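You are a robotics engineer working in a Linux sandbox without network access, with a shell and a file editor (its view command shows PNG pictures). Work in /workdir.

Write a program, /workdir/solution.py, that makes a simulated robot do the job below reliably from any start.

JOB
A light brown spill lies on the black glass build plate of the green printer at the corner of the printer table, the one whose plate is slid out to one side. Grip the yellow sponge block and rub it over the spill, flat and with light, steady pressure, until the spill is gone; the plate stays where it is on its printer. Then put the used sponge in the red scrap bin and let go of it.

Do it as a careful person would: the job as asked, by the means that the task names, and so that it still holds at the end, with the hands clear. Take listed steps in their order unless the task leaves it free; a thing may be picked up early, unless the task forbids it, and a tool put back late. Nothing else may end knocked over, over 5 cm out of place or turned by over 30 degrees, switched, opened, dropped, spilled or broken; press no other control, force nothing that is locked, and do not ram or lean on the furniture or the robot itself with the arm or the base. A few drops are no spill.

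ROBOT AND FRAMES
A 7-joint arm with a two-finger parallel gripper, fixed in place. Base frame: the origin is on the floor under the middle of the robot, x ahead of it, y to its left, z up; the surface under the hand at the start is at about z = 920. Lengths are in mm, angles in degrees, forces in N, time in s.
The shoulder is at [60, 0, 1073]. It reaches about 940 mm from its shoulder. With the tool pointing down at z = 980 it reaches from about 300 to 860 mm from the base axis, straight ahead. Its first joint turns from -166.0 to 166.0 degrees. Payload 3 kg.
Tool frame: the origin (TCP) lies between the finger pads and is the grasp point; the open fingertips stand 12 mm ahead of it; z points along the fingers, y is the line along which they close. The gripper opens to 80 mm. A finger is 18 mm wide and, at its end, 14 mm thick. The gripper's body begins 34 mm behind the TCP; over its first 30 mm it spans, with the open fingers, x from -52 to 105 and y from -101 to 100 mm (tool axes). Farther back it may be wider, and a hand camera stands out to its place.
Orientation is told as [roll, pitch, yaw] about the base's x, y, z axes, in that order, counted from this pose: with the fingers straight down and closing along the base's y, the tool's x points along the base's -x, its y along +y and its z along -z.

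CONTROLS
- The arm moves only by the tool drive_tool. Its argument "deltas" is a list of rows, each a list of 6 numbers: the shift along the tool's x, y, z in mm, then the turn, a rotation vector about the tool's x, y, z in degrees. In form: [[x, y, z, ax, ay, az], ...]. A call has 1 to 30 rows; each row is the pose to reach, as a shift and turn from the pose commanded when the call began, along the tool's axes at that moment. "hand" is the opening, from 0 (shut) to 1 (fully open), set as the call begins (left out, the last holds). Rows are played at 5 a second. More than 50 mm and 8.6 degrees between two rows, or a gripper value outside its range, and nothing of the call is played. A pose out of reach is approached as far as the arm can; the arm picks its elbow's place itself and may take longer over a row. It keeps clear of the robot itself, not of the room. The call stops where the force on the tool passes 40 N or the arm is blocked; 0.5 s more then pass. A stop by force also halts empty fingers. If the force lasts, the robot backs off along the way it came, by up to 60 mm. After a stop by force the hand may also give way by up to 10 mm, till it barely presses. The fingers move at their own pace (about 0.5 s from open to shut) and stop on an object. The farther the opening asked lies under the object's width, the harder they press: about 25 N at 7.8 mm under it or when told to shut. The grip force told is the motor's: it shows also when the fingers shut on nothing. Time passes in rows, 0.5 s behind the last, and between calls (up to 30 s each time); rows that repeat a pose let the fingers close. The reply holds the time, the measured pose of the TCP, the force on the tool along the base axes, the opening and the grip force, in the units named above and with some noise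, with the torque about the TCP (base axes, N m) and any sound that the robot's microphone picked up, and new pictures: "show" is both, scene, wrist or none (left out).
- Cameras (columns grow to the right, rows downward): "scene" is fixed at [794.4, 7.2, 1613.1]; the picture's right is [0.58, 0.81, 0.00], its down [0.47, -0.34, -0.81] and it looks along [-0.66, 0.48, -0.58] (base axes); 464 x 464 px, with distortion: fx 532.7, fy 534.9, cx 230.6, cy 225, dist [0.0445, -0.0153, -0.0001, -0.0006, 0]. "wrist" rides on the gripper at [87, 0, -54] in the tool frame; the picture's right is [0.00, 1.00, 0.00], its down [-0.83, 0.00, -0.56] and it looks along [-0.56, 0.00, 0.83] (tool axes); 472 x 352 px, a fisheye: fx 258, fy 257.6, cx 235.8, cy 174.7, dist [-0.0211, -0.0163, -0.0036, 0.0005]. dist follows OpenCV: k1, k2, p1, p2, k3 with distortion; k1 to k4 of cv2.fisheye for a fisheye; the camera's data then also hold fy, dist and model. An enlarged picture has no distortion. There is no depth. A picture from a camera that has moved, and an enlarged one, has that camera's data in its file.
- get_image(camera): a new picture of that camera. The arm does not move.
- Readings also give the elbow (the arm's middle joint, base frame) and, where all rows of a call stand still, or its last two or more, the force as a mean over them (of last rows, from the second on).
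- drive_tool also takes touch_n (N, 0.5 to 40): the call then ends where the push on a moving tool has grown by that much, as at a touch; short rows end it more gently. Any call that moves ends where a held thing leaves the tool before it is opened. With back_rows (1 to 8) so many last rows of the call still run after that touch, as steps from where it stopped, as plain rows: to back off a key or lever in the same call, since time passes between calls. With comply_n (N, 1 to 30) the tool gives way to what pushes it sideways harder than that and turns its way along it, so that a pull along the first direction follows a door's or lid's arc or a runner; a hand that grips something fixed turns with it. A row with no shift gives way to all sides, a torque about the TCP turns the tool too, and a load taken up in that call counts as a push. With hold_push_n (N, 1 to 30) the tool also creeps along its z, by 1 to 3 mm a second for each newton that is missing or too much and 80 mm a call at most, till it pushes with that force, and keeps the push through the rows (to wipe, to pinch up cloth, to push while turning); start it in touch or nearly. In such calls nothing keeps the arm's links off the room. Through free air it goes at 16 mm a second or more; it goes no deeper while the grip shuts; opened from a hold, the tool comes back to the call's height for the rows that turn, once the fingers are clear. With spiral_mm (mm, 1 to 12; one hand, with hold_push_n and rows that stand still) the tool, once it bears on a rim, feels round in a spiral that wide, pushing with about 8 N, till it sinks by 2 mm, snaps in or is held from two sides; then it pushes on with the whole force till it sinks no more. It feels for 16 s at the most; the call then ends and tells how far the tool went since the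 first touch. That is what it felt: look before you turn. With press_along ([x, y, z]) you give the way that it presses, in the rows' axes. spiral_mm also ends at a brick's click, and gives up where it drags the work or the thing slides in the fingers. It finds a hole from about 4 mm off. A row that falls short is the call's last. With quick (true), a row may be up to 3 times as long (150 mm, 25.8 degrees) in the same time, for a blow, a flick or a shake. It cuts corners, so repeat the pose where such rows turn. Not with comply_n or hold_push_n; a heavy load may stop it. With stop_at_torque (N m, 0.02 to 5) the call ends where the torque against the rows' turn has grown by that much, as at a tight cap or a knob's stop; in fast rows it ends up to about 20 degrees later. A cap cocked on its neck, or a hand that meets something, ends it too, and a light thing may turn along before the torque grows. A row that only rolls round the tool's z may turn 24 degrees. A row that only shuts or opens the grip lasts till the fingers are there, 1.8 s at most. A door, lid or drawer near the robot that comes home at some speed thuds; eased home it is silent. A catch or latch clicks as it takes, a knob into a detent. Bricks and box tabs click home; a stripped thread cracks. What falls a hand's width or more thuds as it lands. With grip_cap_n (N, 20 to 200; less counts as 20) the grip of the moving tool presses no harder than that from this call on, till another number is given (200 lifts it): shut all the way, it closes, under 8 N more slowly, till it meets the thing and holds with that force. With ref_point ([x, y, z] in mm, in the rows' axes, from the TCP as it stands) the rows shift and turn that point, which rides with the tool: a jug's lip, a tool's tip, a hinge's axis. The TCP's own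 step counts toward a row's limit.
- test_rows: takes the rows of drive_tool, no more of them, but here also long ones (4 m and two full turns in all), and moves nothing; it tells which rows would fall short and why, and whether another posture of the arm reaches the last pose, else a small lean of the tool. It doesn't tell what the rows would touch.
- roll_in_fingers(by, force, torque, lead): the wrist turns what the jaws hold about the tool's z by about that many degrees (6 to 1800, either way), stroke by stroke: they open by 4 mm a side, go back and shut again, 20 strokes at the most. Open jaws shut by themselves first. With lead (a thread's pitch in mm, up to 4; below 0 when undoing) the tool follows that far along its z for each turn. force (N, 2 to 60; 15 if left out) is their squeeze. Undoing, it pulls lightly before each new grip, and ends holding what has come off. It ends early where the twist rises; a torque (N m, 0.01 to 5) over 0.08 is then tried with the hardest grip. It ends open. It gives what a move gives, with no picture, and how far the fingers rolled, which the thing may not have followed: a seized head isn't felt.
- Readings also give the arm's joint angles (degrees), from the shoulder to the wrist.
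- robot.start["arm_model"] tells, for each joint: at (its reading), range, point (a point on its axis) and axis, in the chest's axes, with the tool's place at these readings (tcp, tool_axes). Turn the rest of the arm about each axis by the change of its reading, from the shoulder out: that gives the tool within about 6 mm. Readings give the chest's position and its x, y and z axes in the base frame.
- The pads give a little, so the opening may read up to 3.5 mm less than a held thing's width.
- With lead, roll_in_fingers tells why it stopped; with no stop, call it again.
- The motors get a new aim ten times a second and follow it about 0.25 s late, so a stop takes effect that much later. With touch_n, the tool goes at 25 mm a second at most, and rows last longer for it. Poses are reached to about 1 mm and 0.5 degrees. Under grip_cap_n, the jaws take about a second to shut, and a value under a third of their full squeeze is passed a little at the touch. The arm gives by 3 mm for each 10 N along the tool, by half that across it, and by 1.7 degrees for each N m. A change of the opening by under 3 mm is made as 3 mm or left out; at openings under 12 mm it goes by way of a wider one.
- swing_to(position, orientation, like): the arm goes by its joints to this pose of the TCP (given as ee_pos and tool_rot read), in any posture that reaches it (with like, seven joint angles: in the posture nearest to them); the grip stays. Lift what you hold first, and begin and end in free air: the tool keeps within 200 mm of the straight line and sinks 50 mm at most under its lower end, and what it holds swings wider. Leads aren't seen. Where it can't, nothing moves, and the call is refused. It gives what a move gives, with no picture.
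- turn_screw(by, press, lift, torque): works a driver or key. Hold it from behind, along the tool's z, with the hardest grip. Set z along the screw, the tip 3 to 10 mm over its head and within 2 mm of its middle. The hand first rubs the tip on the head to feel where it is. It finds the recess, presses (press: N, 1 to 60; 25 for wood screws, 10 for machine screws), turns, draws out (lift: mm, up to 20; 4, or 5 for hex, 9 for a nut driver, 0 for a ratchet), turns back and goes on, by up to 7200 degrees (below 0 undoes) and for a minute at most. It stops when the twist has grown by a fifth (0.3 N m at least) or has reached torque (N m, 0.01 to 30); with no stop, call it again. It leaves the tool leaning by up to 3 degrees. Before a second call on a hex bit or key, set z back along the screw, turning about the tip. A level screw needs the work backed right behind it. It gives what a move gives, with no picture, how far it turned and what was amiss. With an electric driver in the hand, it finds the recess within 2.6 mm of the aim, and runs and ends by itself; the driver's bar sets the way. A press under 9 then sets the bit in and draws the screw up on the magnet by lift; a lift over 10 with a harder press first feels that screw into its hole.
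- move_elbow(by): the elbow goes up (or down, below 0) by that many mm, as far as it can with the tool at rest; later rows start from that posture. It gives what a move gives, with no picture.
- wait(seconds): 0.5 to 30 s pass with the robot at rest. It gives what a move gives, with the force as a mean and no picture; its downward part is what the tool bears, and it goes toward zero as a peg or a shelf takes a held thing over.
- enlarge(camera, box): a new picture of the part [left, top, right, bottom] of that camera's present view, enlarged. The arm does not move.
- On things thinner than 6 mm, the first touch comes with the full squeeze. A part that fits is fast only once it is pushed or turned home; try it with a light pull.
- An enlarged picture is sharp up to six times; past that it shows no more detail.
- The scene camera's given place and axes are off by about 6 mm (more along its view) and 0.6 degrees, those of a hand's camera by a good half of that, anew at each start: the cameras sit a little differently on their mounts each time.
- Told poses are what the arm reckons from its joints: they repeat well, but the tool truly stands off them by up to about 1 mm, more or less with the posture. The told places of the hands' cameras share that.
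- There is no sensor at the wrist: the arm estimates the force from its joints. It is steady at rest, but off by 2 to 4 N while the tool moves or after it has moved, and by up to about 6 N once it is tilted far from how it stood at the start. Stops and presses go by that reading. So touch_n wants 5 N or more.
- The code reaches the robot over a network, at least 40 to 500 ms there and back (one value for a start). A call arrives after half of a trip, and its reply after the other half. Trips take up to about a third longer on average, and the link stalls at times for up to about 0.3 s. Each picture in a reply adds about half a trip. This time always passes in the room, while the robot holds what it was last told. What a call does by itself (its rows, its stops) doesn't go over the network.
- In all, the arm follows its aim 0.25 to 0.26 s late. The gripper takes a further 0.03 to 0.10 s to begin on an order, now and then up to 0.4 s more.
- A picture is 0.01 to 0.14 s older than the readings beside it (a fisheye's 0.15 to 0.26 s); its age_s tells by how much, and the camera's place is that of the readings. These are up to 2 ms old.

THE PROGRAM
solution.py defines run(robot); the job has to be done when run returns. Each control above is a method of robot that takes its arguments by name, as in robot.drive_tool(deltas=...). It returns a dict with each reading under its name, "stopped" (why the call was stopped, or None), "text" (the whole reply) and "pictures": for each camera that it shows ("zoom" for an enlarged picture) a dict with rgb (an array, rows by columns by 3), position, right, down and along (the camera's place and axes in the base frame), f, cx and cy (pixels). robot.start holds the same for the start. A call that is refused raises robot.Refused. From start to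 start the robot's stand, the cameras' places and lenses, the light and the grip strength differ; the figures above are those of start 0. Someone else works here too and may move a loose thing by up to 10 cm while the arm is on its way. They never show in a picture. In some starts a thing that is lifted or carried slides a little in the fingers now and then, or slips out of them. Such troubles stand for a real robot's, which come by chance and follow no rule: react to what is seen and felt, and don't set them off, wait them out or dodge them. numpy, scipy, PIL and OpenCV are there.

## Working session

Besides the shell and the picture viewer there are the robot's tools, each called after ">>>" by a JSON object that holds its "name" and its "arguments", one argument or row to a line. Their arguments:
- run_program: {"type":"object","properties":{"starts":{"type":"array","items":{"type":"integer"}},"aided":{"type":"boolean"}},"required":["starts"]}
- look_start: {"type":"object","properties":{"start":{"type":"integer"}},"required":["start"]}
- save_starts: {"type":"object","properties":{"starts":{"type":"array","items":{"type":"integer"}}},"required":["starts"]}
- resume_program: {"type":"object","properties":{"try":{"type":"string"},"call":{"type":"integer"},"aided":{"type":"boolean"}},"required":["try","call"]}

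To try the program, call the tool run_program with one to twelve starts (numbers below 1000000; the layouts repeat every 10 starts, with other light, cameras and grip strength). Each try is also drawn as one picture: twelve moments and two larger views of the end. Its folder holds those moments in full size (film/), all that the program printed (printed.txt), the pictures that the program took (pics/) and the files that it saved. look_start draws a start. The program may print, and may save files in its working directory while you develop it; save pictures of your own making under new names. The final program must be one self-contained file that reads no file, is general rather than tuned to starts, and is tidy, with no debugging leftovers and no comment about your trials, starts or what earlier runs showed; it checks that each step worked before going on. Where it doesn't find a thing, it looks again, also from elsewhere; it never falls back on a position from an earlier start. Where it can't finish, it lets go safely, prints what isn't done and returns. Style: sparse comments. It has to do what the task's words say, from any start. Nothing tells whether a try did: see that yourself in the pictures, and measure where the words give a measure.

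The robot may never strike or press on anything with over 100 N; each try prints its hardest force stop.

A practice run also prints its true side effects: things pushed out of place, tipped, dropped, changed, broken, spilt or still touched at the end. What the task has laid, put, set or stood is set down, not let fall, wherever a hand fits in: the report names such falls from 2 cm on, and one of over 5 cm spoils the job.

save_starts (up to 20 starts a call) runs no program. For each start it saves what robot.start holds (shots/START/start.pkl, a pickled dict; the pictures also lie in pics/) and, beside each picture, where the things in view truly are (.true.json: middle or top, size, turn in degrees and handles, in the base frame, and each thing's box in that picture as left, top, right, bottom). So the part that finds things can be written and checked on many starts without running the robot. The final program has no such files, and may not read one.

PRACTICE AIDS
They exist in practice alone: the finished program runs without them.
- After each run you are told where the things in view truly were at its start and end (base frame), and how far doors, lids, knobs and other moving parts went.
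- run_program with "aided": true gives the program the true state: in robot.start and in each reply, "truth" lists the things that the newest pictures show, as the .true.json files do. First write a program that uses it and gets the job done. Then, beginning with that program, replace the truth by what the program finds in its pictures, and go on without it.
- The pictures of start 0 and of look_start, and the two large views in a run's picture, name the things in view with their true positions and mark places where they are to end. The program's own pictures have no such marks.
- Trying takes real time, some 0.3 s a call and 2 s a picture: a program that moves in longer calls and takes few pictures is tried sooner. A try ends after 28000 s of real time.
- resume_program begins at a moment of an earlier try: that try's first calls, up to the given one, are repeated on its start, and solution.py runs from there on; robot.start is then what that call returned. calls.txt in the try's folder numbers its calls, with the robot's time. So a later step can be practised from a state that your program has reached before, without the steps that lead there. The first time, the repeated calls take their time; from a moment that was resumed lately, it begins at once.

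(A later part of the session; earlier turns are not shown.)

>>> {"name": "run_program", "arguments": {
  "starts": [1,2,3,4,5,6,7,8]
}}

```text
start 1: the program ran to its end; ended at 159 s after 99 calls; force stops 0; side effects: none; picture: runs/017_start1/film.png
truly, at the start (base frame, mm): sponge middle [160.0, 840.0, 934.0]; scrap bin top [200.0, 410.0, 924.0], turned 0.0 degrees; scrap bin middle [200.0, 410.0, 955.0], turned 0.0 degrees; filament tangle middle [201.0, 405.0, 931.0], turned 47.0 degrees
truly, at the end (base frame, mm): sponge middle [204.0, 421.0, 953.0]; scrap bin top [200.0, 410.0, 924.0], turned 0.0 degrees; scrap bin middle [200.0, 410.0, 955.0], turned 0.0 degrees; filament tangle middle [201.0, 406.0, 931.0], turned 46.0 degrees; curved visor middle [-33.0, 578.0, 1010.0], turned -4.0 degrees; microfibre cloth middle [192.0, 653.0, 921.0], its own corners [[99.0, 543.0, 921.0], [296.0, 558.0, 921.0], [282.0, 756.0, 921.0], [85.0, 741.0, 921.0]], 100% lying open; headband middle [-30.0, 619.0, 926.0], turned -4.0 degrees; memory stick middle [597.0, 497.0, 977.0], turned -125.0 degrees; bed glue dauber middle [30.0, 800.0, 972.0], turned 0.0 degrees
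truly, parts that move: printer one feed wheel turns from 0 (shut) to 360 (open) degrees: -0 at the start, -0 to -0 on the way, -0 at the end; printer one idler lever turns from 0 (shut) to 50 (open) degrees: -0 at the start, -0 to -0 on the way, -0 at the end; printer one arm slides from 0 (shut) to 62 (open) mm: -0 at the start, -0 to -0 on the way, -0 at the end; printer one bed slides from 0 (shut) to 75 (open) mm: 75 at the start, 75 to 75 on the way, 75 at the end; printer one lift carriage slides from 0 (shut) to 40 (open) mm: 40 at the start, 40 to 40 on the way, 40 at the end; printer one home button slides from 0 (shut) to 3 (open) mm: -0 at the start, -0 to -0 on the way, -0 at the end; printer one power switch turns from 0 (shut) to 50 (open) degrees: 50 at the start, 50 to 50 on the way, 50 at the end; printer one print button slides from 0 (shut) to 3 (open) mm: -0 at the start, -0 to -0 on the way, -0 at the end
mode carry
the sponge slipped out of the fingers; taking it again
The spill is wiped up.
The sponge is in the scrap bin.

start 2: the program ran to its end; ended at 155 s after 98 calls; force stops 0; side effects: none; picture: runs/017_start2/film.png
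truly, at the start (base frame, mm): sponge middle [110.0, 840.0, 934.0]; scrap bin top [150.0, 410.0, 924.0], turned 0.0 degrees; filament spool middle [775.0, 329.0, 1280.0], turned 145.0 degrees; printer one feed wheel middle [656.0, 480.0, 1108.0], turned to -0.0 degrees (shut 0.0, open 360.0); glass build plate middle [636.0, 402.0, 988.0], turned -125.0 degrees; printer one idler lever middle [674.0, 482.0, 1130.0], turned to -0.0 degrees (shut 0.0, open 50.0); printer one bed middle [636.0, 402.0, 981.0], slid to 75.0 (shut 0.0, open 75.0); printer one arm middle [766.0, 356.0, 1105.0], slid to -0.0 (shut 0.0, open 62.0); memory stick middle [547.0, 497.0, 977.0], turned -125.0 degrees; printer one lift carriage middle [794.0, 357.0, 1106.0], slid to 40.0 (shut 0.0, open 40.0); scrap bin middle [150.0, 410.0, 955.0], turned 0.0 degrees; filament tangle middle [151.0, 405.0, 931.0], turned 47.0 degrees
truly, at the end (base frame, mm): sponge middle [150.0, 426.0, 953.0]; scrap bin top [150.0, 410.0, 924.0], turned 0.0 degrees; scrap bin middle [150.0, 410.0, 955.0], turned 0.0 degrees; filament tangle middle [151.0, 406.0, 931.0], turned 47.0 degrees; curved visor middle [-83.0, 578.0, 1010.0], turned -4.0 degrees; microfibre cloth middle [142.0, 653.0, 921.0], its own corners [[49.0, 543.0, 921.0], [246.0, 558.0, 921.0], [232.0, 756.0, 921.0], [35.0, 741.0, 921.0]], 100% lying open; headband middle [-80.0, 619.0, 926.0], turned -4.0 degrees; memory stick middle [547.0, 497.0, 977.0], turned -125.0 degrees; bed glue dauber middle [-20.0, 800.0, 972.0], turned 0.0 degrees
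truly, parts that move: printer one feed wheel turns from 0 (shut) to 360 (open) degrees: -0 at the start, -0 to -0 on the way, -0 at the end; printer one idler lever turns from 0 (shut) to 50 (open) degrees: -0 at the start, -0 to -0 on the way, -0 at the end; printer one bed slides from 0 (shut) to 75 (open) mm: 75 at the start, 75 to 75 on the way, 75 at the end; printer one arm slides from 0 (shut) to 62 (open) mm: -0 at the start, -0 to -0 on the way, -0 at the end; printer one lift carriage slides from 0 (shut) to 40 (open) mm: 40 at the start, 40 to 40 on the way, 40 at the end; printer one power switch turns from 0 (shut) to 50 (open) degrees: 50 at the start, 50 to 50 on the way, 50 at the end; printer two arm slides from 0 (shut) to 62 (open) mm: -0 at the start, -0 to -0 on the way, -0 at the end; printer one print button slides from 0 (shut) to 3 (open) mm: -0 at the start, -0 to -0 on the way, -0 at the end
mode hover
the sponge slipped out of the fingers; taking it again
The spill is wiped up.
The sponge is in the scrap bin.

start 3: the program ran to its end; ended at 223 s after 128 calls; force stops 0; side effects: none; picture: runs/017_start3/film.png
truly, at the start (base frame, mm): sponge middle [60.0, 890.0, 934.0]; scrap bin top [100.0, 460.0, 924.0], turned 0.0 degrees; filament spool middle [725.0, 379.0, 1280.0], turned 145.0 degrees
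truly, at the end (base frame, mm): sponge middle [104.0, 471.0, 953.0]; scrap bin top [100.0, 460.0, 924.0], turned 0.0 degrees; scrap bin middle [100.0, 460.0, 955.0], turned 0.0 degrees; filament tangle middle [102.0, 456.0, 931.0], turned 47.0 degrees; curved visor middle [-133.0, 628.0, 1010.0], turned -4.0 degrees; microfibre cloth middle [92.0, 703.0, 921.0], its own corners [[-1.0, 593.0, 921.0], [196.0, 608.0, 921.0], [182.0, 806.0, 921.0], [-15.0, 791.0, 921.0]], 100% lying open; headband middle [-130.0, 669.0, 926.0], turned -4.0 degrees; memory stick middle [497.0, 547.0, 977.0], turned -125.0 degrees; bed glue dauber middle [-70.0, 850.0, 972.0], turned 0.0 degrees
truly, parts that move: printer one feed wheel turns from 0 (shut) to 360 (open) degrees: -0 at the start, -0 to -0 on the way, -0 at the end; printer one idler lever turns from 0 (shut) to 50 (open) degrees: -0 at the start, -0 to -0 on the way, -0 at the end; printer one bed slides from 0 (shut) to 75 (open) mm: 75 at the start, 75 to 75 on the way, 75 at the end; printer one arm slides from 0 (shut) to 62 (open) mm: -0 at the start, -0 to -0 on the way, -0 at the end; printer one lift carriage slides from 0 (shut) to 40 (open) mm: 40 at the start, 40 to 40 on the way, 40 at the end; printer one print button slides from 0 (shut) to 3 (open) mm: -0 at the start, -0 to -0 on the way, -0 at the end; printer one home button slides from 0 (shut) to 3 (open) mm: -0 at the start, -0 to -0 on the way, -0 at the end; printer one heat button slides from 0 (shut) to 3 (open) mm: -0 at the start, -0 to -0 on the way, -0 at the end
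mode fetch
the sponge slipped out of the fingers; taking it again
The spill is wiped up.
The sponge is in the scrap bin.

start 4: the program ran to its end; ended at 188 s after 107 calls; force stops 0; side effects: none; picture: runs/017_start4/film.png
truly, at the start (base frame, mm): sponge middle [160.0, 840.0, 934.0]; scrap bin top [200.0, 410.0, 924.0], turned 0.0 degrees; curved visor middle [-33.0, 578.0, 1010.0], turned -4.0 degrees; headband middle [-30.0, 619.0, 926.0], turned -4.0 degrees; scrap bin middle [200.0, 410.0, 955.0], turned 0.0 degrees; filament tangle middle [201.0, 405.0, 931.0], turned 47.0 degrees; curved visor middle [-208.0, 598.0, 1010.0], turned 3.0 degrees; microfibre cloth middle [192.0, 653.0, 921.0], its own corners [[99.0, 543.0, 921.0], [296.0, 558.0, 921.0], [282.0, 756.0, 921.0], [85.0, 741.0, 921.0]], 100% lying open; bed glue dauber middle [30.0, 800.0, 972.0], turned 0.0 degrees; glue dish middle [30.0, 800.0, 926.0], turned 0.0 degrees
truly, at the end (base frame, mm): sponge middle [205.0, 421.0, 953.0]; scrap bin top [200.0, 410.0, 924.0], turned 0.0 degrees; scrap bin middle [200.0, 410.0, 955.0], turned 0.0 degrees; filament tangle middle [202.0, 405.0, 931.0], turned 46.0 degrees; curved visor middle [-33.0, 578.0, 1010.0], turned -4.0 degrees; microfibre cloth middle [192.0, 653.0, 921.0], its own corners [[99.0, 543.0, 921.0], [296.0, 558.0, 921.0], [282.0, 756.0, 921.0], [85.0, 741.0, 921.0]], 100% lying open; headband middle [-30.0, 619.0, 926.0], turned -4.0 degrees; memory stick middle [597.0, 497.0, 977.0], turned -125.0 degrees; bed glue dauber middle [30.0, 800.0, 972.0], turned 0.0 degrees
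truly, parts that move: printer one feed wheel turns from 0 (shut) to 360 (open) degrees: -0 at the start, -0 to -0 on the way, -0 at the end; printer one idler lever turns from 0 (shut) to 50 (open) degrees: -0 at the start, -0 to -0 on the way, -0 at the end; printer one arm slides from 0 (shut) to 62 (open) mm: -0 at the start, -0 to -0 on the way, -0 at the end; printer one bed slides from 0 (shut) to 75 (open) mm: 75 at the start, 75 to 75 on the way, 75 at the end; printer one lift carriage slides from 0 (shut) to 40 (open) mm: 40 at the start, 40 to 40 on the way, 40 at the end; printer one print button slides from 0 (shut) to 3 (open) mm: -0 at the start, -0 to -0 on the way, -0 at the end; printer one home button slides from 0 (shut) to 3 (open) mm: -0 at the start, -0 to -0 on the way, -0 at the end; printer one heat button slides from 0 (shut) to 3 (open) mm: -0 at the start, -0 to -0 on the way, -0 at the end
mode tobin
the sponge slipped out of the fingers; taking it again
The spill is wiped up.
The sponge is in the scrap bin.

start 5: the program ran to its end; ended at 176 s after 109 calls; force stops 0; side effects: none; picture: runs/017_start5/film.png
truly, at the start (base frame, mm): sponge middle [110.0, 840.0, 934.0]; scrap bin top [150.0, 410.0, 924.0], turned 0.0 degrees; curved visor middle [-83.0, 578.0, 1010.0], turned -4.0 degrees; scrap bin middle [150.0, 410.0, 955.0], turned 0.0 degrees; filament tangle middle [151.0, 405.0, 931.0], turned 47.0 degrees; microfibre cloth middle [142.0, 653.0, 921.0], its own corners [[49.0, 543.0, 921.0], [246.0, 558.0, 921.0], [232.0, 756.0, 921.0], [35.0, 741.0, 921.0]], 100% lying open; headband middle [-80.0, 619.0, 926.0], turned -4.0 degrees; bed glue dauber middle [-20.0, 800.0, 972.0], turned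 0.0 degrees; curved visor middle [-258.0, 598.0, 1010.0], turned 3.0 degrees; glue dish middle [-20.0, 800.0, 926.0], turned 0.0 degrees
truly, at the end (base frame, mm): sponge middle [162.0, 434.0, 953.0]; scrap bin top [150.0, 410.0, 924.0], turned 0.0 degrees; scrap bin middle [150.0, 410.0, 955.0], turned 0.0 degrees; filament tangle middle [151.0, 405.0, 931.0], turned 46.0 degrees; microfibre cloth middle [142.0, 653.0, 921.0], its own corners [[49.0, 543.0, 921.0], [246.0, 558.0, 921.0], [232.0, 756.0, 921.0], [35.0, 741.0, 921.0]], 100% lying open; curved visor middle [-83.0, 578.0, 1010.0], turned -4.0 degrees; headband middle [-80.0, 619.0, 926.0], turned -4.0 degrees; memory stick middle [547.0, 497.0, 977.0], turned -125.0 degrees; bed glue dauber middle [-20.0, 800.0, 972.0], turned 0.0 degrees
truly, parts that move: printer one arm slides from 0 (shut) to 62 (open) mm: -0 at the start, -0 to -0 on the way, -0 at the end; printer one bed slides from 0 (shut) to 75 (open) mm: 75 at the start, 75 to 75 on the way, 75 at the end; printer one lift carriage slides from 0 (shut) to 40 (open) mm: 40 at the start, 40 to 40 on the way, 40 at the end; printer one print button slides from 0 (shut) to 3 (open) mm: -0 at the start, -0 to -0 on the way, -0 at the end; printer one home button slides from 0 (shut) to 3 (open) mm: -0 at the start, -0 to -0 on the way, -0 at the end; printer one power switch turns from 0 (shut) to 50 (open) degrees: 50 at the start, 50 to 50 on the way, 50 at the end; printer one feed wheel turns from 0 (shut) to 360 (open) degrees: -0 at the start, -0 to -0 on the way, -0 at the end; printer one idler lever turns from 0 (shut) to 50 (open) degrees: -0 at the start, -0 to -0 on the way, -0 at the end
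mode shift
the sponge does not stay in place in the fingers; taking it again
The spill is wiped up.
The sponge is in the scrap bin.

start 6: the program ran to its end; ended at 218 s after 128 calls; force stops 0; side effects: none; picture: runs/017_start6/film.png
truly, at the start (base frame, mm): sponge middle [60.0, 890.0, 934.0]; scrap bin top [100.0, 460.0, 924.0], turned 0.0 degrees; glass build plate middle [586.0, 452.0, 988.0], turned -125.0 degrees; printer one bed middle [586.0, 452.0, 981.0], slid to 75.0 (shut 0.0, open 75.0); printer one feed wheel middle [606.0, 530.0, 1108.0], turned to -0.0 degrees (shut 0.0, open 360.0); printer one idler lever middle [624.0, 532.0, 1130.0], turned to -0.0 degrees (shut 0.0, open 50.0); printer one arm middle [716.0, 406.0, 1105.0], slid to -0.0 (shut 0.0, open 62.0); filament spool middle [725.0, 379.0, 1280.0], turned 145.0 degrees; memory stick middle [497.0, 547.0, 977.0], turned -125.0 degrees; printer one lift carriage middle [744.0, 407.0, 1106.0], slid to 40.0 (shut 0.0, open 40.0); printer one print button middle [528.0, 575.0, 960.0], slid to -0.0 (shut 0.0, open 3.0); printer one home button middle [544.0, 598.0, 960.0], slid to -0.0 (shut 0.0, open 3.0); printer one heat button middle [560.0, 621.0, 960.0], slid to -0.0 (shut 0.0, open 3.0); printer one power switch middle [813.0, 348.0, 973.0], turned to 50.0 degrees (shut 0.0, open 50.0); scrap bin middle [100.0, 460.0, 955.0], turned 0.0 degrees; filament tangle middle [101.0, 455.0, 931.0], turned 47.0 degrees
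truly, at the end (base frame, mm): sponge middle [94.0, 485.0, 953.0]; scrap bin top [100.0, 460.0, 924.0], turned 0.0 degrees; scrap bin middle [100.0, 460.0, 955.0], turned 0.0 degrees; filament tangle middle [102.0, 454.0, 931.0], turned 46.0 degrees; curved visor middle [-133.0, 628.0, 1010.0], turned -4.0 degrees; microfibre cloth middle [92.0, 703.0, 921.0], its own corners [[-1.0, 593.0, 921.0], [196.0, 608.0, 921.0], [182.0, 806.0, 921.0], [-15.0, 791.0, 921.0]], 100% lying open; headband middle [-130.0, 669.0, 926.0], turned -4.0 degrees; bed glue dauber middle [-70.0, 850.0, 972.0], turned 0.0 degrees; memory stick middle [497.0, 547.0, 977.0], turned -125.0 degrees; glue dish middle [-70.0, 850.0, 926.0], turned 0.0 degrees; curved visor middle [-308.0, 648.0, 1010.0], turned 3.0 degrees
truly, parts that move: printer one bed slides from 0 (shut) to 75 (open) mm: 75 at the start, 74.9 to 75 on the way, 74.9 at the end; printer one feed wheel turns from 0 (shut) to 360 (open) degrees: -0 at the start, -0 to -0 on the way, -0 at the end; printer one idler lever turns from 0 (shut) to 50 (open) degrees: -0 at the start, -0 to -0 on the way, -0 at the end; printer one arm slides from 0 (shut) to 62 (open) mm: -0 at the start, -0 to -0 on the way, -0 at the end; printer one lift carriage slides from 0 (shut) to 40 (open) mm: 40 at the start, 40 to 40 on the way, 40 at the end; printer one print button slides from 0 (shut) to 3 (open) mm: -0 at the start, -0 to -0 on the way, -0 at the end; printer one home button slides from 0 (shut) to 3 (open) mm: -0 at the start, -0 to -0 on the way, -0 at the end; printer one heat button slides from 0 (shut) to 3 (open) mm: -0 at the start, -0 to -0 on the way, -0 at the end
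mode nearbin
the sponge slipped out of the fingers; taking it again
The spill is wiped up.
The sponge is in the scrap bin.

start 7: the program ran to its end; ended at 100 s after 80 calls; force stops 0; side effects: none; picture: runs/017_start7/film.png
truly, at the start (base frame, mm): sponge middle [160.0, 840.0, 934.0]; scrap bin top [200.0, 410.0, 924.0], turned 0.0 degrees; scrap bin middle [200.0, 410.0, 955.0], turned 0.0 degrees; filament tangle middle [201.0, 405.0, 931.0], turned 47.0 degrees; printer one feed wheel middle [706.0, 480.0, 1108.0], turned to -0.0 degrees (shut 0.0, open 360.0); memory stick middle [597.0, 497.0, 977.0], turned -125.0 degrees; printer one idler lever middle [724.0, 482.0, 1130.0], turned to -0.0 degrees (shut 0.0, open 50.0); glass build plate middle [686.0, 402.0, 988.0], turned -125.0 degrees; printer one bed middle [686.0, 402.0, 981.0], slid to 75.0 (shut 0.0, open 75.0); filament spool middle [825.0, 329.0, 1280.0], turned 145.0 degrees
truly, at the end (base frame, mm): sponge middle [442.0, 570.0, 934.0]; scrap bin top [200.0, 410.0, 924.0], turned 0.0 degrees; memory stick middle [597.0, 497.0, 977.0], turned -125.0 degrees; scrap bin middle [200.0, 410.0, 955.0], turned 0.0 degrees; printer one print button middle [628.0, 525.0, 960.0], slid to -0.0 (shut 0.0, open 3.0); filament tangle middle [201.0, 405.0, 931.0], turned 47.0 degrees; printer one feed wheel middle [706.0, 480.0, 1108.0], turned to -0.0 degrees (shut 0.0, open 360.0); printer one home button middle [644.0, 548.0, 960.0], slid to -0.0 (shut 0.0, open 3.0); printer one idler lever middle [724.0, 482.0, 1130.0], turned to -0.0 degrees (shut 0.0, open 50.0); printer one heat button middle [660.0, 571.0, 960.0], slid to -0.0 (shut 0.0, open 3.0);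 microfibre cloth middle [192.0, 653.0, 921.0], its own corners [[99.0, 543.0, 921.0], [296.0, 558.0, 921.0], [282.0, 756.0, 921.0], [85.0, 741.0, 921.0]], 100% lying open; glass build plate middle [686.0, 401.0, 988.0], turned -125.0 degrees; printer one bed middle [686.0, 402.0, 981.0], slid to 75.0 (shut 0.0, open 75.0); memory stick middle [640.0, 812.0, 977.0], turned -126.0 degrees; printer one arm middle [816.0, 356.0, 1105.0], slid to -0.0 (shut 0.0, open 62.0)
truly, parts that move: printer one feed wheel turns from 0 (shut) to 360 (open) degrees: -0 at the start, -0 to -0 on the way, -0 at the end; printer one idler lever turns from 0 (shut) to 50 (open) degrees: -0 at the start, -0 to -0 on the way, -0 at the end; printer one bed slides from 0 (shut) to 75 (open) mm: 75 at the start, 75 to 75 on the way, 75 at the end; printer one arm slides from 0 (shut) to 62 (open) mm: -0 at the start, -0 to -0 on the way, -0 at the end; printer one lift carriage slides from 0 (shut) to 40 (open) mm: 40 at the start, 40 to 40 on the way, 40 at the end; printer one print button slides from 0 (shut) to 3 (open) mm: -0 at the start, -0 to -0 on the way, -0 at the end; printer one home button slides from 0 (shut) to 3 (open) mm: -0 at the start, -0 to -0 on the way, -0 at the end; printer one heat button slides from 0 (shut) to 3 (open) mm: -0 at the start, -0 to -0 on the way, -0 at the end
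mode wiping
Stopped: a move ended early (the held thing left the tool)
Not done: the spill is not wiped up.
Not done: the sponge is not in the scrap bin.

start 8: the program ran to its end; ended at 179 s after 120 calls; force stops 0; side effects: none; picture: runs/017_start8/film.png
truly, at the start (base frame, mm): sponge middle [110.0, 840.0, 934.0]; scrap bin top [150.0, 410.0, 924.0], turned 0.0 degrees; curved visor middle [-83.0, 578.0, 1010.0], turned -4.0 degrees; curved visor middle [-258.0, 598.0, 1010.0], turned 3.0 degrees; scrap bin middle [150.0, 410.0, 955.0], turned 0.0 degrees; headband middle [-80.0, 619.0, 926.0], turned -4.0 degrees; filament tangle middle [151.0, 405.0, 931.0], turned 47.0 degrees
truly, at the end (base frame, mm): sponge middle [151.0, 424.0, 953.0]; scrap bin top [150.0, 410.0, 924.0], turned 0.0 degrees; scrap bin middle [150.0, 410.0, 955.0], turned 0.0 degrees; filament tangle middle [152.0, 406.0, 931.0], turned 46.0 degrees; curved visor middle [-83.0, 578.0, 1010.0], turned -4.0 degrees; microfibre cloth middle [142.0, 653.0, 921.0], its own corners [[49.0, 543.0, 921.0], [246.0, 558.0, 921.0], [232.0, 756.0, 921.0], [35.0, 741.0, 921.0]], 100% lying open; headband middle [-80.0, 619.0, 926.0], turned -4.0 degrees; memory stick middle [547.0, 497.0, 977.0], turned -125.0 degrees; bed glue dauber middle [-20.0, 800.0, 972.0], turned 0.0 degrees
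truly, parts that move: printer one feed wheel turns from 0 (shut) to 360 (open) degrees: -0 at the start, -0 to -0 on the way, -0 at the end; printer one arm slides from 0 (shut) to 62 (open) mm: -0 at the start, -0 to -0 on the way, -0 at the end; printer one bed slides from 0 (shut) to 75 (open) mm: 75 at the start, 75 to 75 on the way, 75 at the end; printer one lift carriage slides from 0 (shut) to 40 (open) mm: 40 at the start, 40 to 40 on the way, 40 at the end; printer one idler lever turns from 0 (shut) to 50 (open) degrees: -0 at the start, -0 to -0 on the way, -0 at the end; printer one print button slides from 0 (shut) to 3 (open) mm: -0 at the start, -0 to -0 on the way, -0 at the end; printer one home button slides from 0 (shut) to 3 (open) mm: -0 at the start, -0 to -0 on the way, -0 at the end; printer one power switch turns from 0 (shut) to 50 (open) degrees: 50 at the start, 50 to 50 on the way, 50 at the end
mode lift
the sponge slipped out of the fingers; taking it again
The spill is wiped up.
The sponge is in the scrap bin.
```

```bash
cd /workdir/dev; wc -l p1.py p2.py p3.py; cat build.sh; cat p1.py
```

```text
  264 p1.py
  234 p2.py
  351 p3.py
  849 total
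#!/bin/bash
cd /workdir; cat dev/p1.py dev/p2.py dev/p3.py > dev/sol.py
if [ "$1" = final ]; then cp dev/sol.py solution.py; else cat dev/sol.py dev/log.py > solution.py; fi
python3 -m pyflakes dev/sol.py 2>/dev/null; python3 -c "import solution"; wc -l solution.py
"""Wipe the spill off the printer's build plate with the sponge, then put the sponge in the scrap bin.

A pose is [x, y, z, yaw, lean]. With a positive lean the fingers point ahead along the yaw
and the hand camera trails on the low side.
"""
from collections import namedtuple
from itertools import combinations, product

import cv2
import numpy as np
from scipy.optimize import least_squares
from scipy.spatial.transform import Rotation

TABLE = 920.0
SHOULDER = np.array([60.0, 0.0, 1073.0])
ARM_SPAN = 712.0  # from the shoulder to the wrist centre
SPONGE = (76.0, 48.0, 27.0)
BIN = (204.0, 188.0, 70.0)
PAD_TIPS = np.array([[9, -44, 8], [9, 44, 8]])  # of the wide open fingers, in the tool frame
PALM = 34.0  # from the TCP back to the gripper's body
OPEN, SHUT = 70.0, 40.0  # finger openings around and on the sponge; a harder grip would bend it
GRIP_HEIGHT = 22.0  # of the TCP over the sponge's underside
LEAN = 30.0  # gains reach on the table and keeps the wrist out of the printer's frame
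SQUASH = 4.6  # of the sponge while rubbing: 3 to 4 N
EDGE_GAIN = 3.2  # picture rows that the held sponge's edge moves for each mm of squash

# hue from, hue to, least saturation, least value
YELLOW = (20, 36, 140, 55)
RED = (170, 7, 140, 30)
BROWN = (8, 19, 78, 65)
BLUE = (97, 114, 80, 60)

Box = namedtuple("Box", "xy yaw size floor match")
Pool = namedtuple("Pool", "eye ray area outline")


class Trouble(Exception):
    """A step that cannot be finished."""


class Unseen(Trouble):
    """A thing that no picture shows."""


class Stopped(Trouble):
    """A move that ended early."""


class Slipped(Trouble):
    """The sponge has left the fingers or shifted in them."""


# Geometry

def heading(angle):
    return np.array([np.cos(np.radians(angle)), np.sin(np.radians(angle))])


def turned(xy, angle):
    c, s = heading(angle)
    return np.asarray(xy, float) @ np.array([[c, s], [-s, c]])


def wrap(angle, period=360.0):
    return (angle + period / 2) % period - period / 2


def azimuth(xy):
    return np.degrees(np.arctan2(xy[1] - SHOULDER[1], xy[0] - SHOULDER[0]))


def radius(xy):
    return np.linalg.norm(xy[:2] - SHOULDER[:2])


def box_distance(points, xy, yaw, size, corner=4.0):
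    """Signed distance in plan from points to the outline of a box."""
    d = np.abs(turned(points - xy, -yaw)) - (np.array(size[:2]) / 2 - corner)
    return np.linalg.norm(np.maximum(d, 0), axis=-1) + np.minimum(d.max(axis=-1), 0) - corner


def at_height(xy, z):
    return np.concatenate([xy, np.full((*np.shape(xy)[:-1], 1), z)], axis=-1)


# Cameras

def is_wrist(pic):
    return pic.get("model") == "fisheye"


def camera_axes(pic):
    return np.array([pic["right"], pic["down"], pic["along"]], float)


def rays(pic, pixels):
    matrix = np.array([[pic["f"], 0, pic["cx"]], [0, pic["fy"], pic["cy"]], [0, 0, 1]], float)
    undistort = cv2.fisheye.undistortPoints if is_wrist(pic) else cv2.undistortPoints
    flat = undistort(np.array(pixels, float).reshape(-1, 1, 2), matrix, np.array(pic["dist"], float))
    return at_height(flat[:, 0], 1.0) @ camera_axes(pic)


def on_level(pic, pixels, z):
    d, eye = rays(pic, pixels), np.array(pic["position"], float)
    return eye[:2] + d[:, :2] * (z - eye[2]) / np.minimum(d[:, 2:], -0.02)


def project(pic, points):
    x, y, z = np.moveaxis((points - np.array(pic["position"])) @ camera_axes(pic).T, -1, 0)
    r, k = np.maximum(np.hypot(x, y), 1e-9), pic["dist"]
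    angle = np.minimum(np.arctan2(r, z), 1.2)
    if is_wrist(pic):
        s = angle * np.polyval([*k[3::-1], 1], angle ** 2)
    else:
        s = np.tan(angle) * np.polyval([k[1], k[0], 1], np.minimum(np.tan(angle), 1) ** 2)
    return np.stack([pic["cx"] + pic["f"] * s * x / r, pic["cy"] + pic["fy"] * s * y / r], axis=-1)


def shifted(pic, shift):
    return {**pic, "position": pic["position"] + shift @ camera_axes(pic)} if is_wrist(pic) else pic


def sample(pic, image, points):
    """The values of an image at a grid of points in the room; zero outside the picture."""
    return cv2.remap(image.astype(np.float32), project(pic, points).astype(np.float32), None, cv2.INTER_LINEAR)


def hsv(pic):
    return cv2.split(cv2.cvtColor(cv2.GaussianBlur(pic["rgb"], (3, 3), 0), cv2.COLOR_RGB2HSV).astype(np.int16))


def coloured(pic, colour):
    first, last, saturation, value = colour
    h, s, v = hsv(pic)
    return ((h - first) % 180 <= (last - first) % 180) & (s >= saturation) & (v >= value)


def grown(mask, by):
    disc = cv2.getStructuringElement(cv2.MORPH_ELLIPSE, (2 * abs(by) + 1,) * 2)
    return (cv2.dilate if by > 0 else cv2.erode)(mask.astype(np.uint8), disc) > 0


def open_view(pic):
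    """The pixels that show the room, not the picture's rim or the gripper."""
    rows, columns = np.indices(pic["rgb"].shape[:2])
    view = np.pad(np.ones(np.subtract(rows.shape, 2), bool), 1)
    if is_wrist(pic):
        x, y = (columns - pic["cx"]) / pic["f"], (rows - pic["cy"]) / pic["fy"]
        view &= (np.hypot(x, y) < 0.95) & (y < 0.22)
    return view


def blobs(mask, least):
    count, labels, stats, _ = cv2.connectedComponentsWithStats(mask.astype(np.uint8))
    order = sorted(range(1, count), key=lambda i: -stats[i, cv2.CC_STAT_AREA])
    return [labels == i for i in order if stats[i, cv2.CC_STAT_AREA] >= least]


def contour(blob):
    return max(cv2.findContours(blob.astype(np.uint8), cv2.RETR_EXTERNAL, cv2.CHAIN_APPROX_NONE)[0], key=len)[:, 0]


def filled(pixels, shape):
    hull = cv2.convexHull(np.rint(pixels).astype(np.int32))
    return cv2.fillConvexPoly(np.zeros(shape, np.uint8), hull, 1) > 0


# Finding things

def see_camera_shift(pics, tips):
    """How far the hand camera sits off its told place, in its own axes, from the black finger pads.

    The pads stay dark in all pictures while the ground behind them changes. tips is their place in the first.
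    """
    pics = [pic for pic in pics if is_wrist(pic)]
    value, seen = np.max([hsv(pic)[2] for pic in pics], axis=0), []
    for column, row in project(pics[0], tips).astype(int):
        window = np.zeros(value.shape, bool)
        window[row - 30:row + 70, column - 50:column + 50] = True
        pads = blobs(grown(grown(window & (value < 0.45 * np.percentile(value[window], 70)), -2), 2), 500)
        if len(pics) < 3 or not pads:
            return None
        rows, columns = np.nonzero(pads[0])
        front = columns[rows < rows.min() + 14]
        top = pads[0][:, int(front.mean()) - 6:int(front.mean()) + 7].argmax(axis=0).mean()
        seen.append([front.mean(), top, len(front) / 14])
    seen = np.array(seen)
    fit = least_squares(lambda shift: (project(shifted(pics[0], shift), tips) - seen[:, :2]).ravel(), np.zeros(3))
    clean = np.allclose(seen[:, 2] / np.ptp(seen[:, 0]), 0.116, rtol=0.14) and np.abs(fit.fun).max() < 2.5
    return fit.x if clean else None


def fit_box(pic, blob, view, size, floor):
    """The upright box whose silhouette follows the blob's edge, as far as that is in view."""
    outline = contour(blob)
    edge = outline[grown(view, -3)[outline[:, 1], outline[:, 0]]]
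    if len(edge) < max(20, 0.3 * len(outline)):
        return None
    edge = edge[::len(edge) // 120 + 1]
    levels = np.linspace(floor + 4, floor + size[2] - 1, 10)
    crossings = np.array([on_level(pic, edge, z) for z in levels])
    middle = on_level(pic, [np.argwhere(blob).mean(axis=0)[::-1]], levels.mean())[0]
    if radius(middle) > 1100:
        return None
    fits = [least_squares(lambda q: box_distance(crossings, q[:2], q[2], size).min(axis=0),
                          [*middle, yaw], loss="soft_l1", max_nfev=40) for yaw in (0, 45, 90, 135)]
    x, y, yaw = min(fits, key=lambda fit: fit.cost).x
    steps = np.linspace(-0.5, 0.5, 7)
    plan = turned(np.array(list(product(steps, steps))) * size[:2], yaw) + [x, y]
    model = filled(project(pic, np.vstack([at_height(plan, z) for z in levels[[0, -1]]])), blob.shape) & view
    seen = filled(outline, blob.shape) & view
    return Box(np.array([x, y]), yaw, size, floor, (model & seen).sum() / (model | seen).sum())


def best_box(boxes, least):
    return max((box for box in boxes if box and box.match >= least), key=lambda box: box.match, default=None)


def see_sponge(pic, floor=TABLE, size=SPONGE):
    view = open_view(pic)
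    found = blobs(coloured(pic, YELLOW) & view, 120)[:4]
    return best_box([fit_box(pic, blob, view, size, floor) for blob in found], 0.82 if is_wrist(pic) else 0.72)


def see_bin(pic):
    view = open_view(pic) & ~grown(coloured(pic, YELLOW), 3)
    found = blobs(coloured(pic, RED) & view, 1200)[:2]
    return best_box([fit_box(pic, blob, view, BIN, TABLE) for blob in found], 0.75)


def bin_in(pics):
    return best_box(map(see_bin, pics), 0)


def see_pools(pic):
    """Brown patches on a black ground. Area and outline are those on a level 1 mm under the camera."""
    _, saturation, value = hsv(pic)
    view, eye, pools = open_view(pic), np.array(pic["position"], float), []
    for blob in blobs(grown(grown(coloured(pic, BROWN) & view, -1), 1), 50):
        ring = grown(blob, 5) & ~grown(blob, 2)
        black = (value[ring] < 0.65 * np.median(value[blob])) & (saturation[ring] * value[ring] < 255 * 22)
        if black.mean() < 0.55 or not view[ring].all():
            continue
        outline = on_level(pic, contour(filled(contour(blob), blob.shape)), eye[2] - 1) - eye[:2]
        m = cv2.moments(outline.astype(np.float32))
        if m["m00"] > 0:
            pools.append(Pool(eye, np.array([m["m10"], m["m01"], -m["m00"]]) / m["m00"], m["m00"], outline))
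    return pools


def spill_in(pics, slack=30):
    """The middle and outline of the largest patch on which two views agree, or None."""
    matches = []
    for a, b in combinations([pool for pic in pics for pool in see_pools(pic)], 2):
        if np.linalg.norm(np.cross(a.ray, b.ray)) < 0.15 * np.linalg.norm(a.ray) * np.linalg.norm(b.ray):
            continue
        da, db = np.linalg.lstsq(np.column_stack([a.ray, -b.ray]), b.eye - a.eye, rcond=None)[0]
        pa, pb = a.eye + da * a.ray, b.eye + db * b.ray
        small, large = sorted([a.area * da ** 2, b.area * db ** 2])
        if (np.linalg.norm(pa - pb) < slack and TABLE + 20 < pa[2] < TABLE + 200 and radius(pa) < 900
                and min(da, db) > 0 and max(300, 0.6 * large) < small < 20000):
            outline = np.vstack([a.eye[:2] + da * a.outline, b.eye[:2] + db * b.outline])
            matches.append((small, (pa + pb) / 2, outline))
    return max(matches, key=lambda match: match[0])[1:] if matches else None
```

```bash
cd /workdir/dev; cat p2.py
```

```text
def held_edge(pic):
    """The picture row of the held sponge's near bottom edge, or None if the fingers are empty."""
    column, row = int(pic["cx"]), int(pic["cy"] + 0.36 * pic["fy"])
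    between = np.s_[row - 12:row + 12, column - 25:column + 25]
    value = hsv(pic)[2]
    brighter_than_reflection = value > 0.62 * np.median(value[between])
    for blob in blobs(coloured(pic, YELLOW) & brighter_than_reflection, 4000):
        if blob[between].mean() > 0.5:
            return np.sort(blob[:, column - 40:column + 40].argmax(axis=0))[20:-20].mean()
    return None


def grid(half, pitch=1.0):
    ticks = np.arange(-half, half + pitch, pitch)
    return np.stack(np.meshgrid(ticks, ticks, indexing="ij"), axis=-1)


def run_length(shares):
    return np.argmax(np.append(shares, 0) < 0.4)


class Plate:
    """The build plate, in axes at the spill: the first runs into the printer, the second to the left."""

    HALF = 130

    def __init__(self, pics, middle, outline):
        self.xy, self.z = middle[:2], middle[2]
        self.local = grid(self.HALF)
        values = [np.where(open_view(pic), hsv(pic)[2], 255) for pic in pics]
        self.yaw = max(azimuth(self.xy) + np.arange(-45, 45), key=lambda yaw: self.squareness(pics, values, yaw))
        spill = turned(outline - self.xy, -self.yaw)
        self.spill = np.array([spill.min(axis=0), spill.max(axis=0)])
        values = [self.flat(pic, value) for pic, value in zip(pics, values)]
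        black = np.min(values, axis=0) < 0.45 * np.percentile(values[0], 75)
        black |= grown(filled(spill[:, ::-1] + self.HALF, black.shape), 4)
        outer = run_length(black[self.HALF::-1, self.HALF - 40:self.HALF + 40].mean(axis=1))
        # Only the slid-out end of the plate stands out against the table.
        end = black[self.HALF - outer + 10:self.HALF - outer + 40].mean(axis=0)
        right, left = run_length(end[self.HALF::-1]), run_length(end[self.HALF:])
        self.edges = np.array([[-outer, -right], [self.spill[1, 0] + 25, left]])
        self.outlined = max(outer, right, left) < self.HALF and np.abs(self.edges - self.spill).min() > 10
        # Where the sponge's middle may go: inside the sides, and no deeper into the printer than the spill calls for.
        self.limits = np.array([[12 + self.spill[0, 0], 28 - right], [self.spill[1, 0] - 19, left - 28]])
        self.limits = np.array([np.minimum(self.limits[0], -8), np.maximum(self.limits[1], 8)])

    def flat(self, pic, image, yaw=None):
        plan = self.xy + turned(self.local, self.yaw if yaw is None else yaw)
        return sample(pic, image, at_height(plan, self.z))

    def squareness(self, pics, values, yaw):
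        """How well the outline of what is dark in all views lines up with axes at this yaw."""
        shade = np.log(np.max([self.flat(pic, value, yaw) for pic, value in zip(pics, values)], axis=0) + 20)
        shade = cv2.morphologyEx(shade, cv2.MORPH_CLOSE, cv2.getStructuringElement(cv2.MORPH_ELLIPSE, (13, 13)))
        inside = np.linalg.norm(self.local, axis=-1) < self.HALF
        return sum(np.sum((np.gradient(shade, axis=i) * inside).sum(axis=1 - i) ** 4) for i in (0, 1))

    def pose(self, local, z):
        return pose_at(self.xy + turned(local, self.yaw), z, self.yaw, LEAN)

    def hover(self, side=0):
        return self.pose(self.spill.mean(axis=0) + [-14, side], self.z + GRIP_HEIGHT + 75)

    def holds(self, xy):
        local = turned(xy - self.xy, -self.yaw)
        return (self.edges[0] < local).all() and (local < self.edges[1] + [80, 0]).all()

    def is_clear(self, pose):
        """Whether a raised hand stays in front of the printer or well beside it."""
        inward, side = turned(pose[:2] - self.xy, -self.yaw)
        return inward < -70 or abs(side) > 260

    def plan_grip(self, sponge):
        skew = wrap(sponge.yaw - self.yaw, 180)
        spare = self.limits[1, 0] - turned(sponge.xy - self.xy, -self.yaw)[0]
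        if abs(skew) > 35 or spare < -20:
            return NO_PLAN
        pose = pose_at(sponge.xy + min(spare, 0) * heading(self.yaw + skew), self.z + GRIP_HEIGHT,
                       self.yaw + skew - np.clip(skew, -20, 20), LEAN)
        return Plan(0, "wipe" if spare > -5 else "fetch", [pose])

    def rub_range(self, dirt):
        """The least and greatest place of the sponge's middle for rubbing over these points."""
        low, high = dirt.min(axis=0), dirt.max(axis=0)
        sweep = np.maximum((high - low - SPONGE[:2]) / 2 + [12, 38], [4, 14])
        return np.clip([(low + high) / 2 - sweep, (low + high) / 2 + sweep], *self.limits)

    def residue(self, pic):
        """The points of the plate with brown film on them, or with beads, which also show in glare."""
        red, _, blue = cv2.split(cv2.GaussianBlur(pic["rgb"], (3, 3), 0).astype(np.float32))
        film = self.flat(pic, cv2.GaussianBlur(red - 1.7 * blue, (3, 3), 0)) > 20
        beads = cv2.morphologyEx(self.flat(pic, red - blue), cv2.MORPH_TOPHAT, np.ones((11, 11), np.uint8)) > 31
        view = open_view(pic) & ~grown(blobs(coloured(pic, YELLOW), 1)[0], 8)
        inside = ((self.local > self.edges[0] + [24, 7]) & (self.local < self.edges[1] - 7)).all(axis=-1)
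        found = (film | beads) & inside & (self.flat(pic, view) > 0.99)
        return self.local[sum(blobs(found, 4), np.zeros(found.shape, bool))]


class Clutter:
    """A plan of what stands on the table, from wrist pictures. Heights are unknown, so all but the bin counts as tall."""

    HALF, PITCH = 1150, 5.0

    def __init__(self, pics):
        self.plan = grid(self.HALF, self.PITCH)
        points = at_height(self.plan, TABLE)
        seen, bare, flat, low = np.zeros((4, *points.shape[:2]), bool)
        for pic in pics:
            _, saturation, value = hsv(pic)
            view, dark = open_view(pic), value < 60
            plain = (saturation < 85) & ~dark
            passable = plain | (dark & ~grown(grown(dark, -2), 2)) | grown(coloured(pic, BLUE) | coloured(pic, YELLOW), 2)
            red = [filled(contour(blob), view.shape) for blob in blobs(coloured(pic, RED) & view, 1200)]
            bin_ = grown(sum(red, np.zeros_like(view)), 4)
            for layer, mask in ((seen, view), (bare, plain), (flat, passable), (low, bin_)):
                layer |= sample(pic, mask & view, points) > 0.5
        self.to_tall = self.distances(seen & ~flat & ~low)
        self.to_any = self.distances(seen & ~flat)
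        self.to_covered = self.distances(~bare)

    def distances(self, mask):
        kept = sum(blobs(mask, 6), np.zeros(mask.shape, bool))
        return self.PITCH * cv2.distanceTransform((~kept).astype(np.uint8), cv2.DIST_L2, 5)

    def gaps(self, points):
        i, j = np.rint((np.clip(points[:, :2], -self.HALF, self.HALF) + self.HALF) / self.PITCH).astype(int).T
        return np.where(points[:, 2] > TABLE + BIN[2] + 10, self.to_tall[i, j], self.to_any[i, j])

    def merit(self, pose, opening):
        """Higher with more room around the hand and the wrist; minus infinity where the hand cannot go."""
        hand, wrist = self.gaps(hand_points(pose, opening)).min(), self.gaps(wrist_points(pose)).min()
        if min(hand, wrist) < 8 or not reachable(pose):
            return -np.inf
        return min(hand, 35) + 0.8 * min(wrist, 50)

    def parking(self, landmarks, grip):
        """A pose like the grip, on the barest place between things known to stand on the table."""
        between = filled((np.array(landmarks)[:, ::-1] + self.HALF) / self.PITCH, self.to_any.shape)
        reach = np.linalg.norm(self.plan - SHOULDER[:2], axis=-1)
        room = np.where(between & (reach > 480) & (reach < 730), self.to_covered, 0)
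        xy = self.plan[np.unravel_index(room.argmax(), room.shape)]
        poses = [pose_at(xy, TABLE + GRIP_HEIGHT, azimuth(xy) + turn, grip[4]) for turn in (0, -25, 25)]
        pose = max(poses, key=lambda pose: self.merit(pose, OPEN))
        if room.max() < 60 or self.merit(pose, OPEN) == -np.inf:
            raise Trouble("there is no free place to set the sponge down")
        return pose


# The arm's shape and reach

def pose_at(xy, z, yaw, lean):
    """A pose with its yaw counted the way the last joint can turn."""
    middle = azimuth(xy) + 45
    return np.array([*xy, z, middle + wrap(yaw - middle), lean], float)


def raised(pose, by, back=0.0):
    return pose + [*(-back * heading(azimuth(pose))), by, 0, 0]


def tool_axes(yaw, lean, roll=0.0):
    return Rotation.from_euler("xyz", [roll, -lean, yaw], degrees=True).as_matrix() * [-1, 1, -1]


def hand_points(pose, opening):
    tips = product((-9, 9), (-opening / 2 - 12, opening / 2 + 12), [12])
    body = product((-26, 26), (-101, -60, -20, 20, 60, 101), (-PALM, -100))
    camera = product((70, 105), (-22, 22), [-42])
    return pose[:3] + np.array([*tips, *body, *camera, (-52, 0, -PALM), (125, 0, -75)]) @ tool_axes(*pose[3:]).T


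def wrist_points(pose):
    """The wrist centre, then the outside of the forearm, which bulges to the left."""
    along = tool_axes(*pose[3:])[:, 2]
    flange = pose[:3] - 207 * along
    left = np.cross(flange - SHOULDER, along)
    left /= np.linalg.norm(left)
    centre = flange - 88 * np.cross(along, left)
    back = (SHOULDER - centre) / np.linalg.norm(SHOULDER - centre)
    return np.array([*np.linspace(centre, centre + 130 * left, 9), centre + 110 * (left + back)])


def reachable(pose):
    return (250 < np.linalg.norm(wrist_points(pose)[0] - SHOULDER) < ARM_SPAN
            and -100 < pose[3] - azimuth(pose) < 190)


# Ways to take the sponge

Plan = namedtuple("Plan", "merit kind poses")
NO_PLAN = Plan(-np.inf, None, [])


def best_plan(plans):
    return max([NO_PLAN, *plans], key=lambda plan: plan.merit)


def plan_grip(sponge, clutter):
    """A grip across the sponge's width: fit to "wipe" with if centred at the full lean, else only to "fetch" it."""
    plans = []
    for turn, skew, shift, lean in product((0, 180), (-8, 0, 8), (0, 5, 15, 24), (0, 15, LEAN)):
        yaw = sponge.yaw + turn
        pose = pose_at(sponge.xy - shift * heading(yaw), sponge.floor + GRIP_HEIGHT, yaw + skew, lean)
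        merit = clutter.merit(pose, OPEN) - 0.4 * abs(skew) - 0.6 * shift - 0.03 * abs(pose[3] - azimuth(pose))
        centred = shift <= 5 and lean == LEAN
        plans.append(Plan(merit, "wipe", [pose]) if centred else Plan(merit - 12, "fetch", [pose]))
    return best_plan(plans)


def plan_turn(sponge, clutter, deeper=0.0):
    """A sponge lying crosswise at the limit of reach is too long for the fingers and too far for a turned hand.

    The shut fingers draw one of its ends nearer, on an arc about the point on which it pivots.
    """
    crosswise = wrap(sponge.yaw + 90 - azimuth(sponge.xy), 180)
    away, plans = azimuth(sponge.xy) + crosswise, []
    for side, turn in product((-1, 1), (25, 35, 45, 55, 70)):
        if abs(crosswise - side * turn) < abs(crosswise) + 15 or abs(crosswise) > 60:
            continue
        pivot = sponge.xy + turned([27, side * 20], away)
        angles = -side * np.linspace(0, turn, 9)
        swing = angles[-1] + 4 * side
        after = sponge._replace(xy=pivot + turned(sponge.xy - pivot, swing), yaw=sponge.yaw + swing)
        outlook = max(plan_grip(after, clutter).merit, min(turn, 55) - 100)
        for near, first, last in product((6, 12, 18), (0, 15), (15, 30, 45)):
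            start, tip = (sponge.xy + turned([deeper - near, -side * end], away) for end in (64, 51))
            tips = [start, *(pivot + turned(tip - pivot, angle) for angle in angles), pivot + turned(start - pivot, angles[-1])]
            yaws = azimuth(start) + side * np.linspace(first, last, len(tips))
            path = [pose_at(xy - 6 * heading(yaw), sponge.floor + 21, yaw, LEAN) for xy, yaw in zip(tips, yaws)]
            merit = min(clutter.merit(pose, 0) for pose in path)
            plans.append(Plan(min(merit, outlook) + 0.2 * (merit + outlook) - 0.4 * near - 0.1 * last - 35, "turn", path))
    return best_plan(plans)
```

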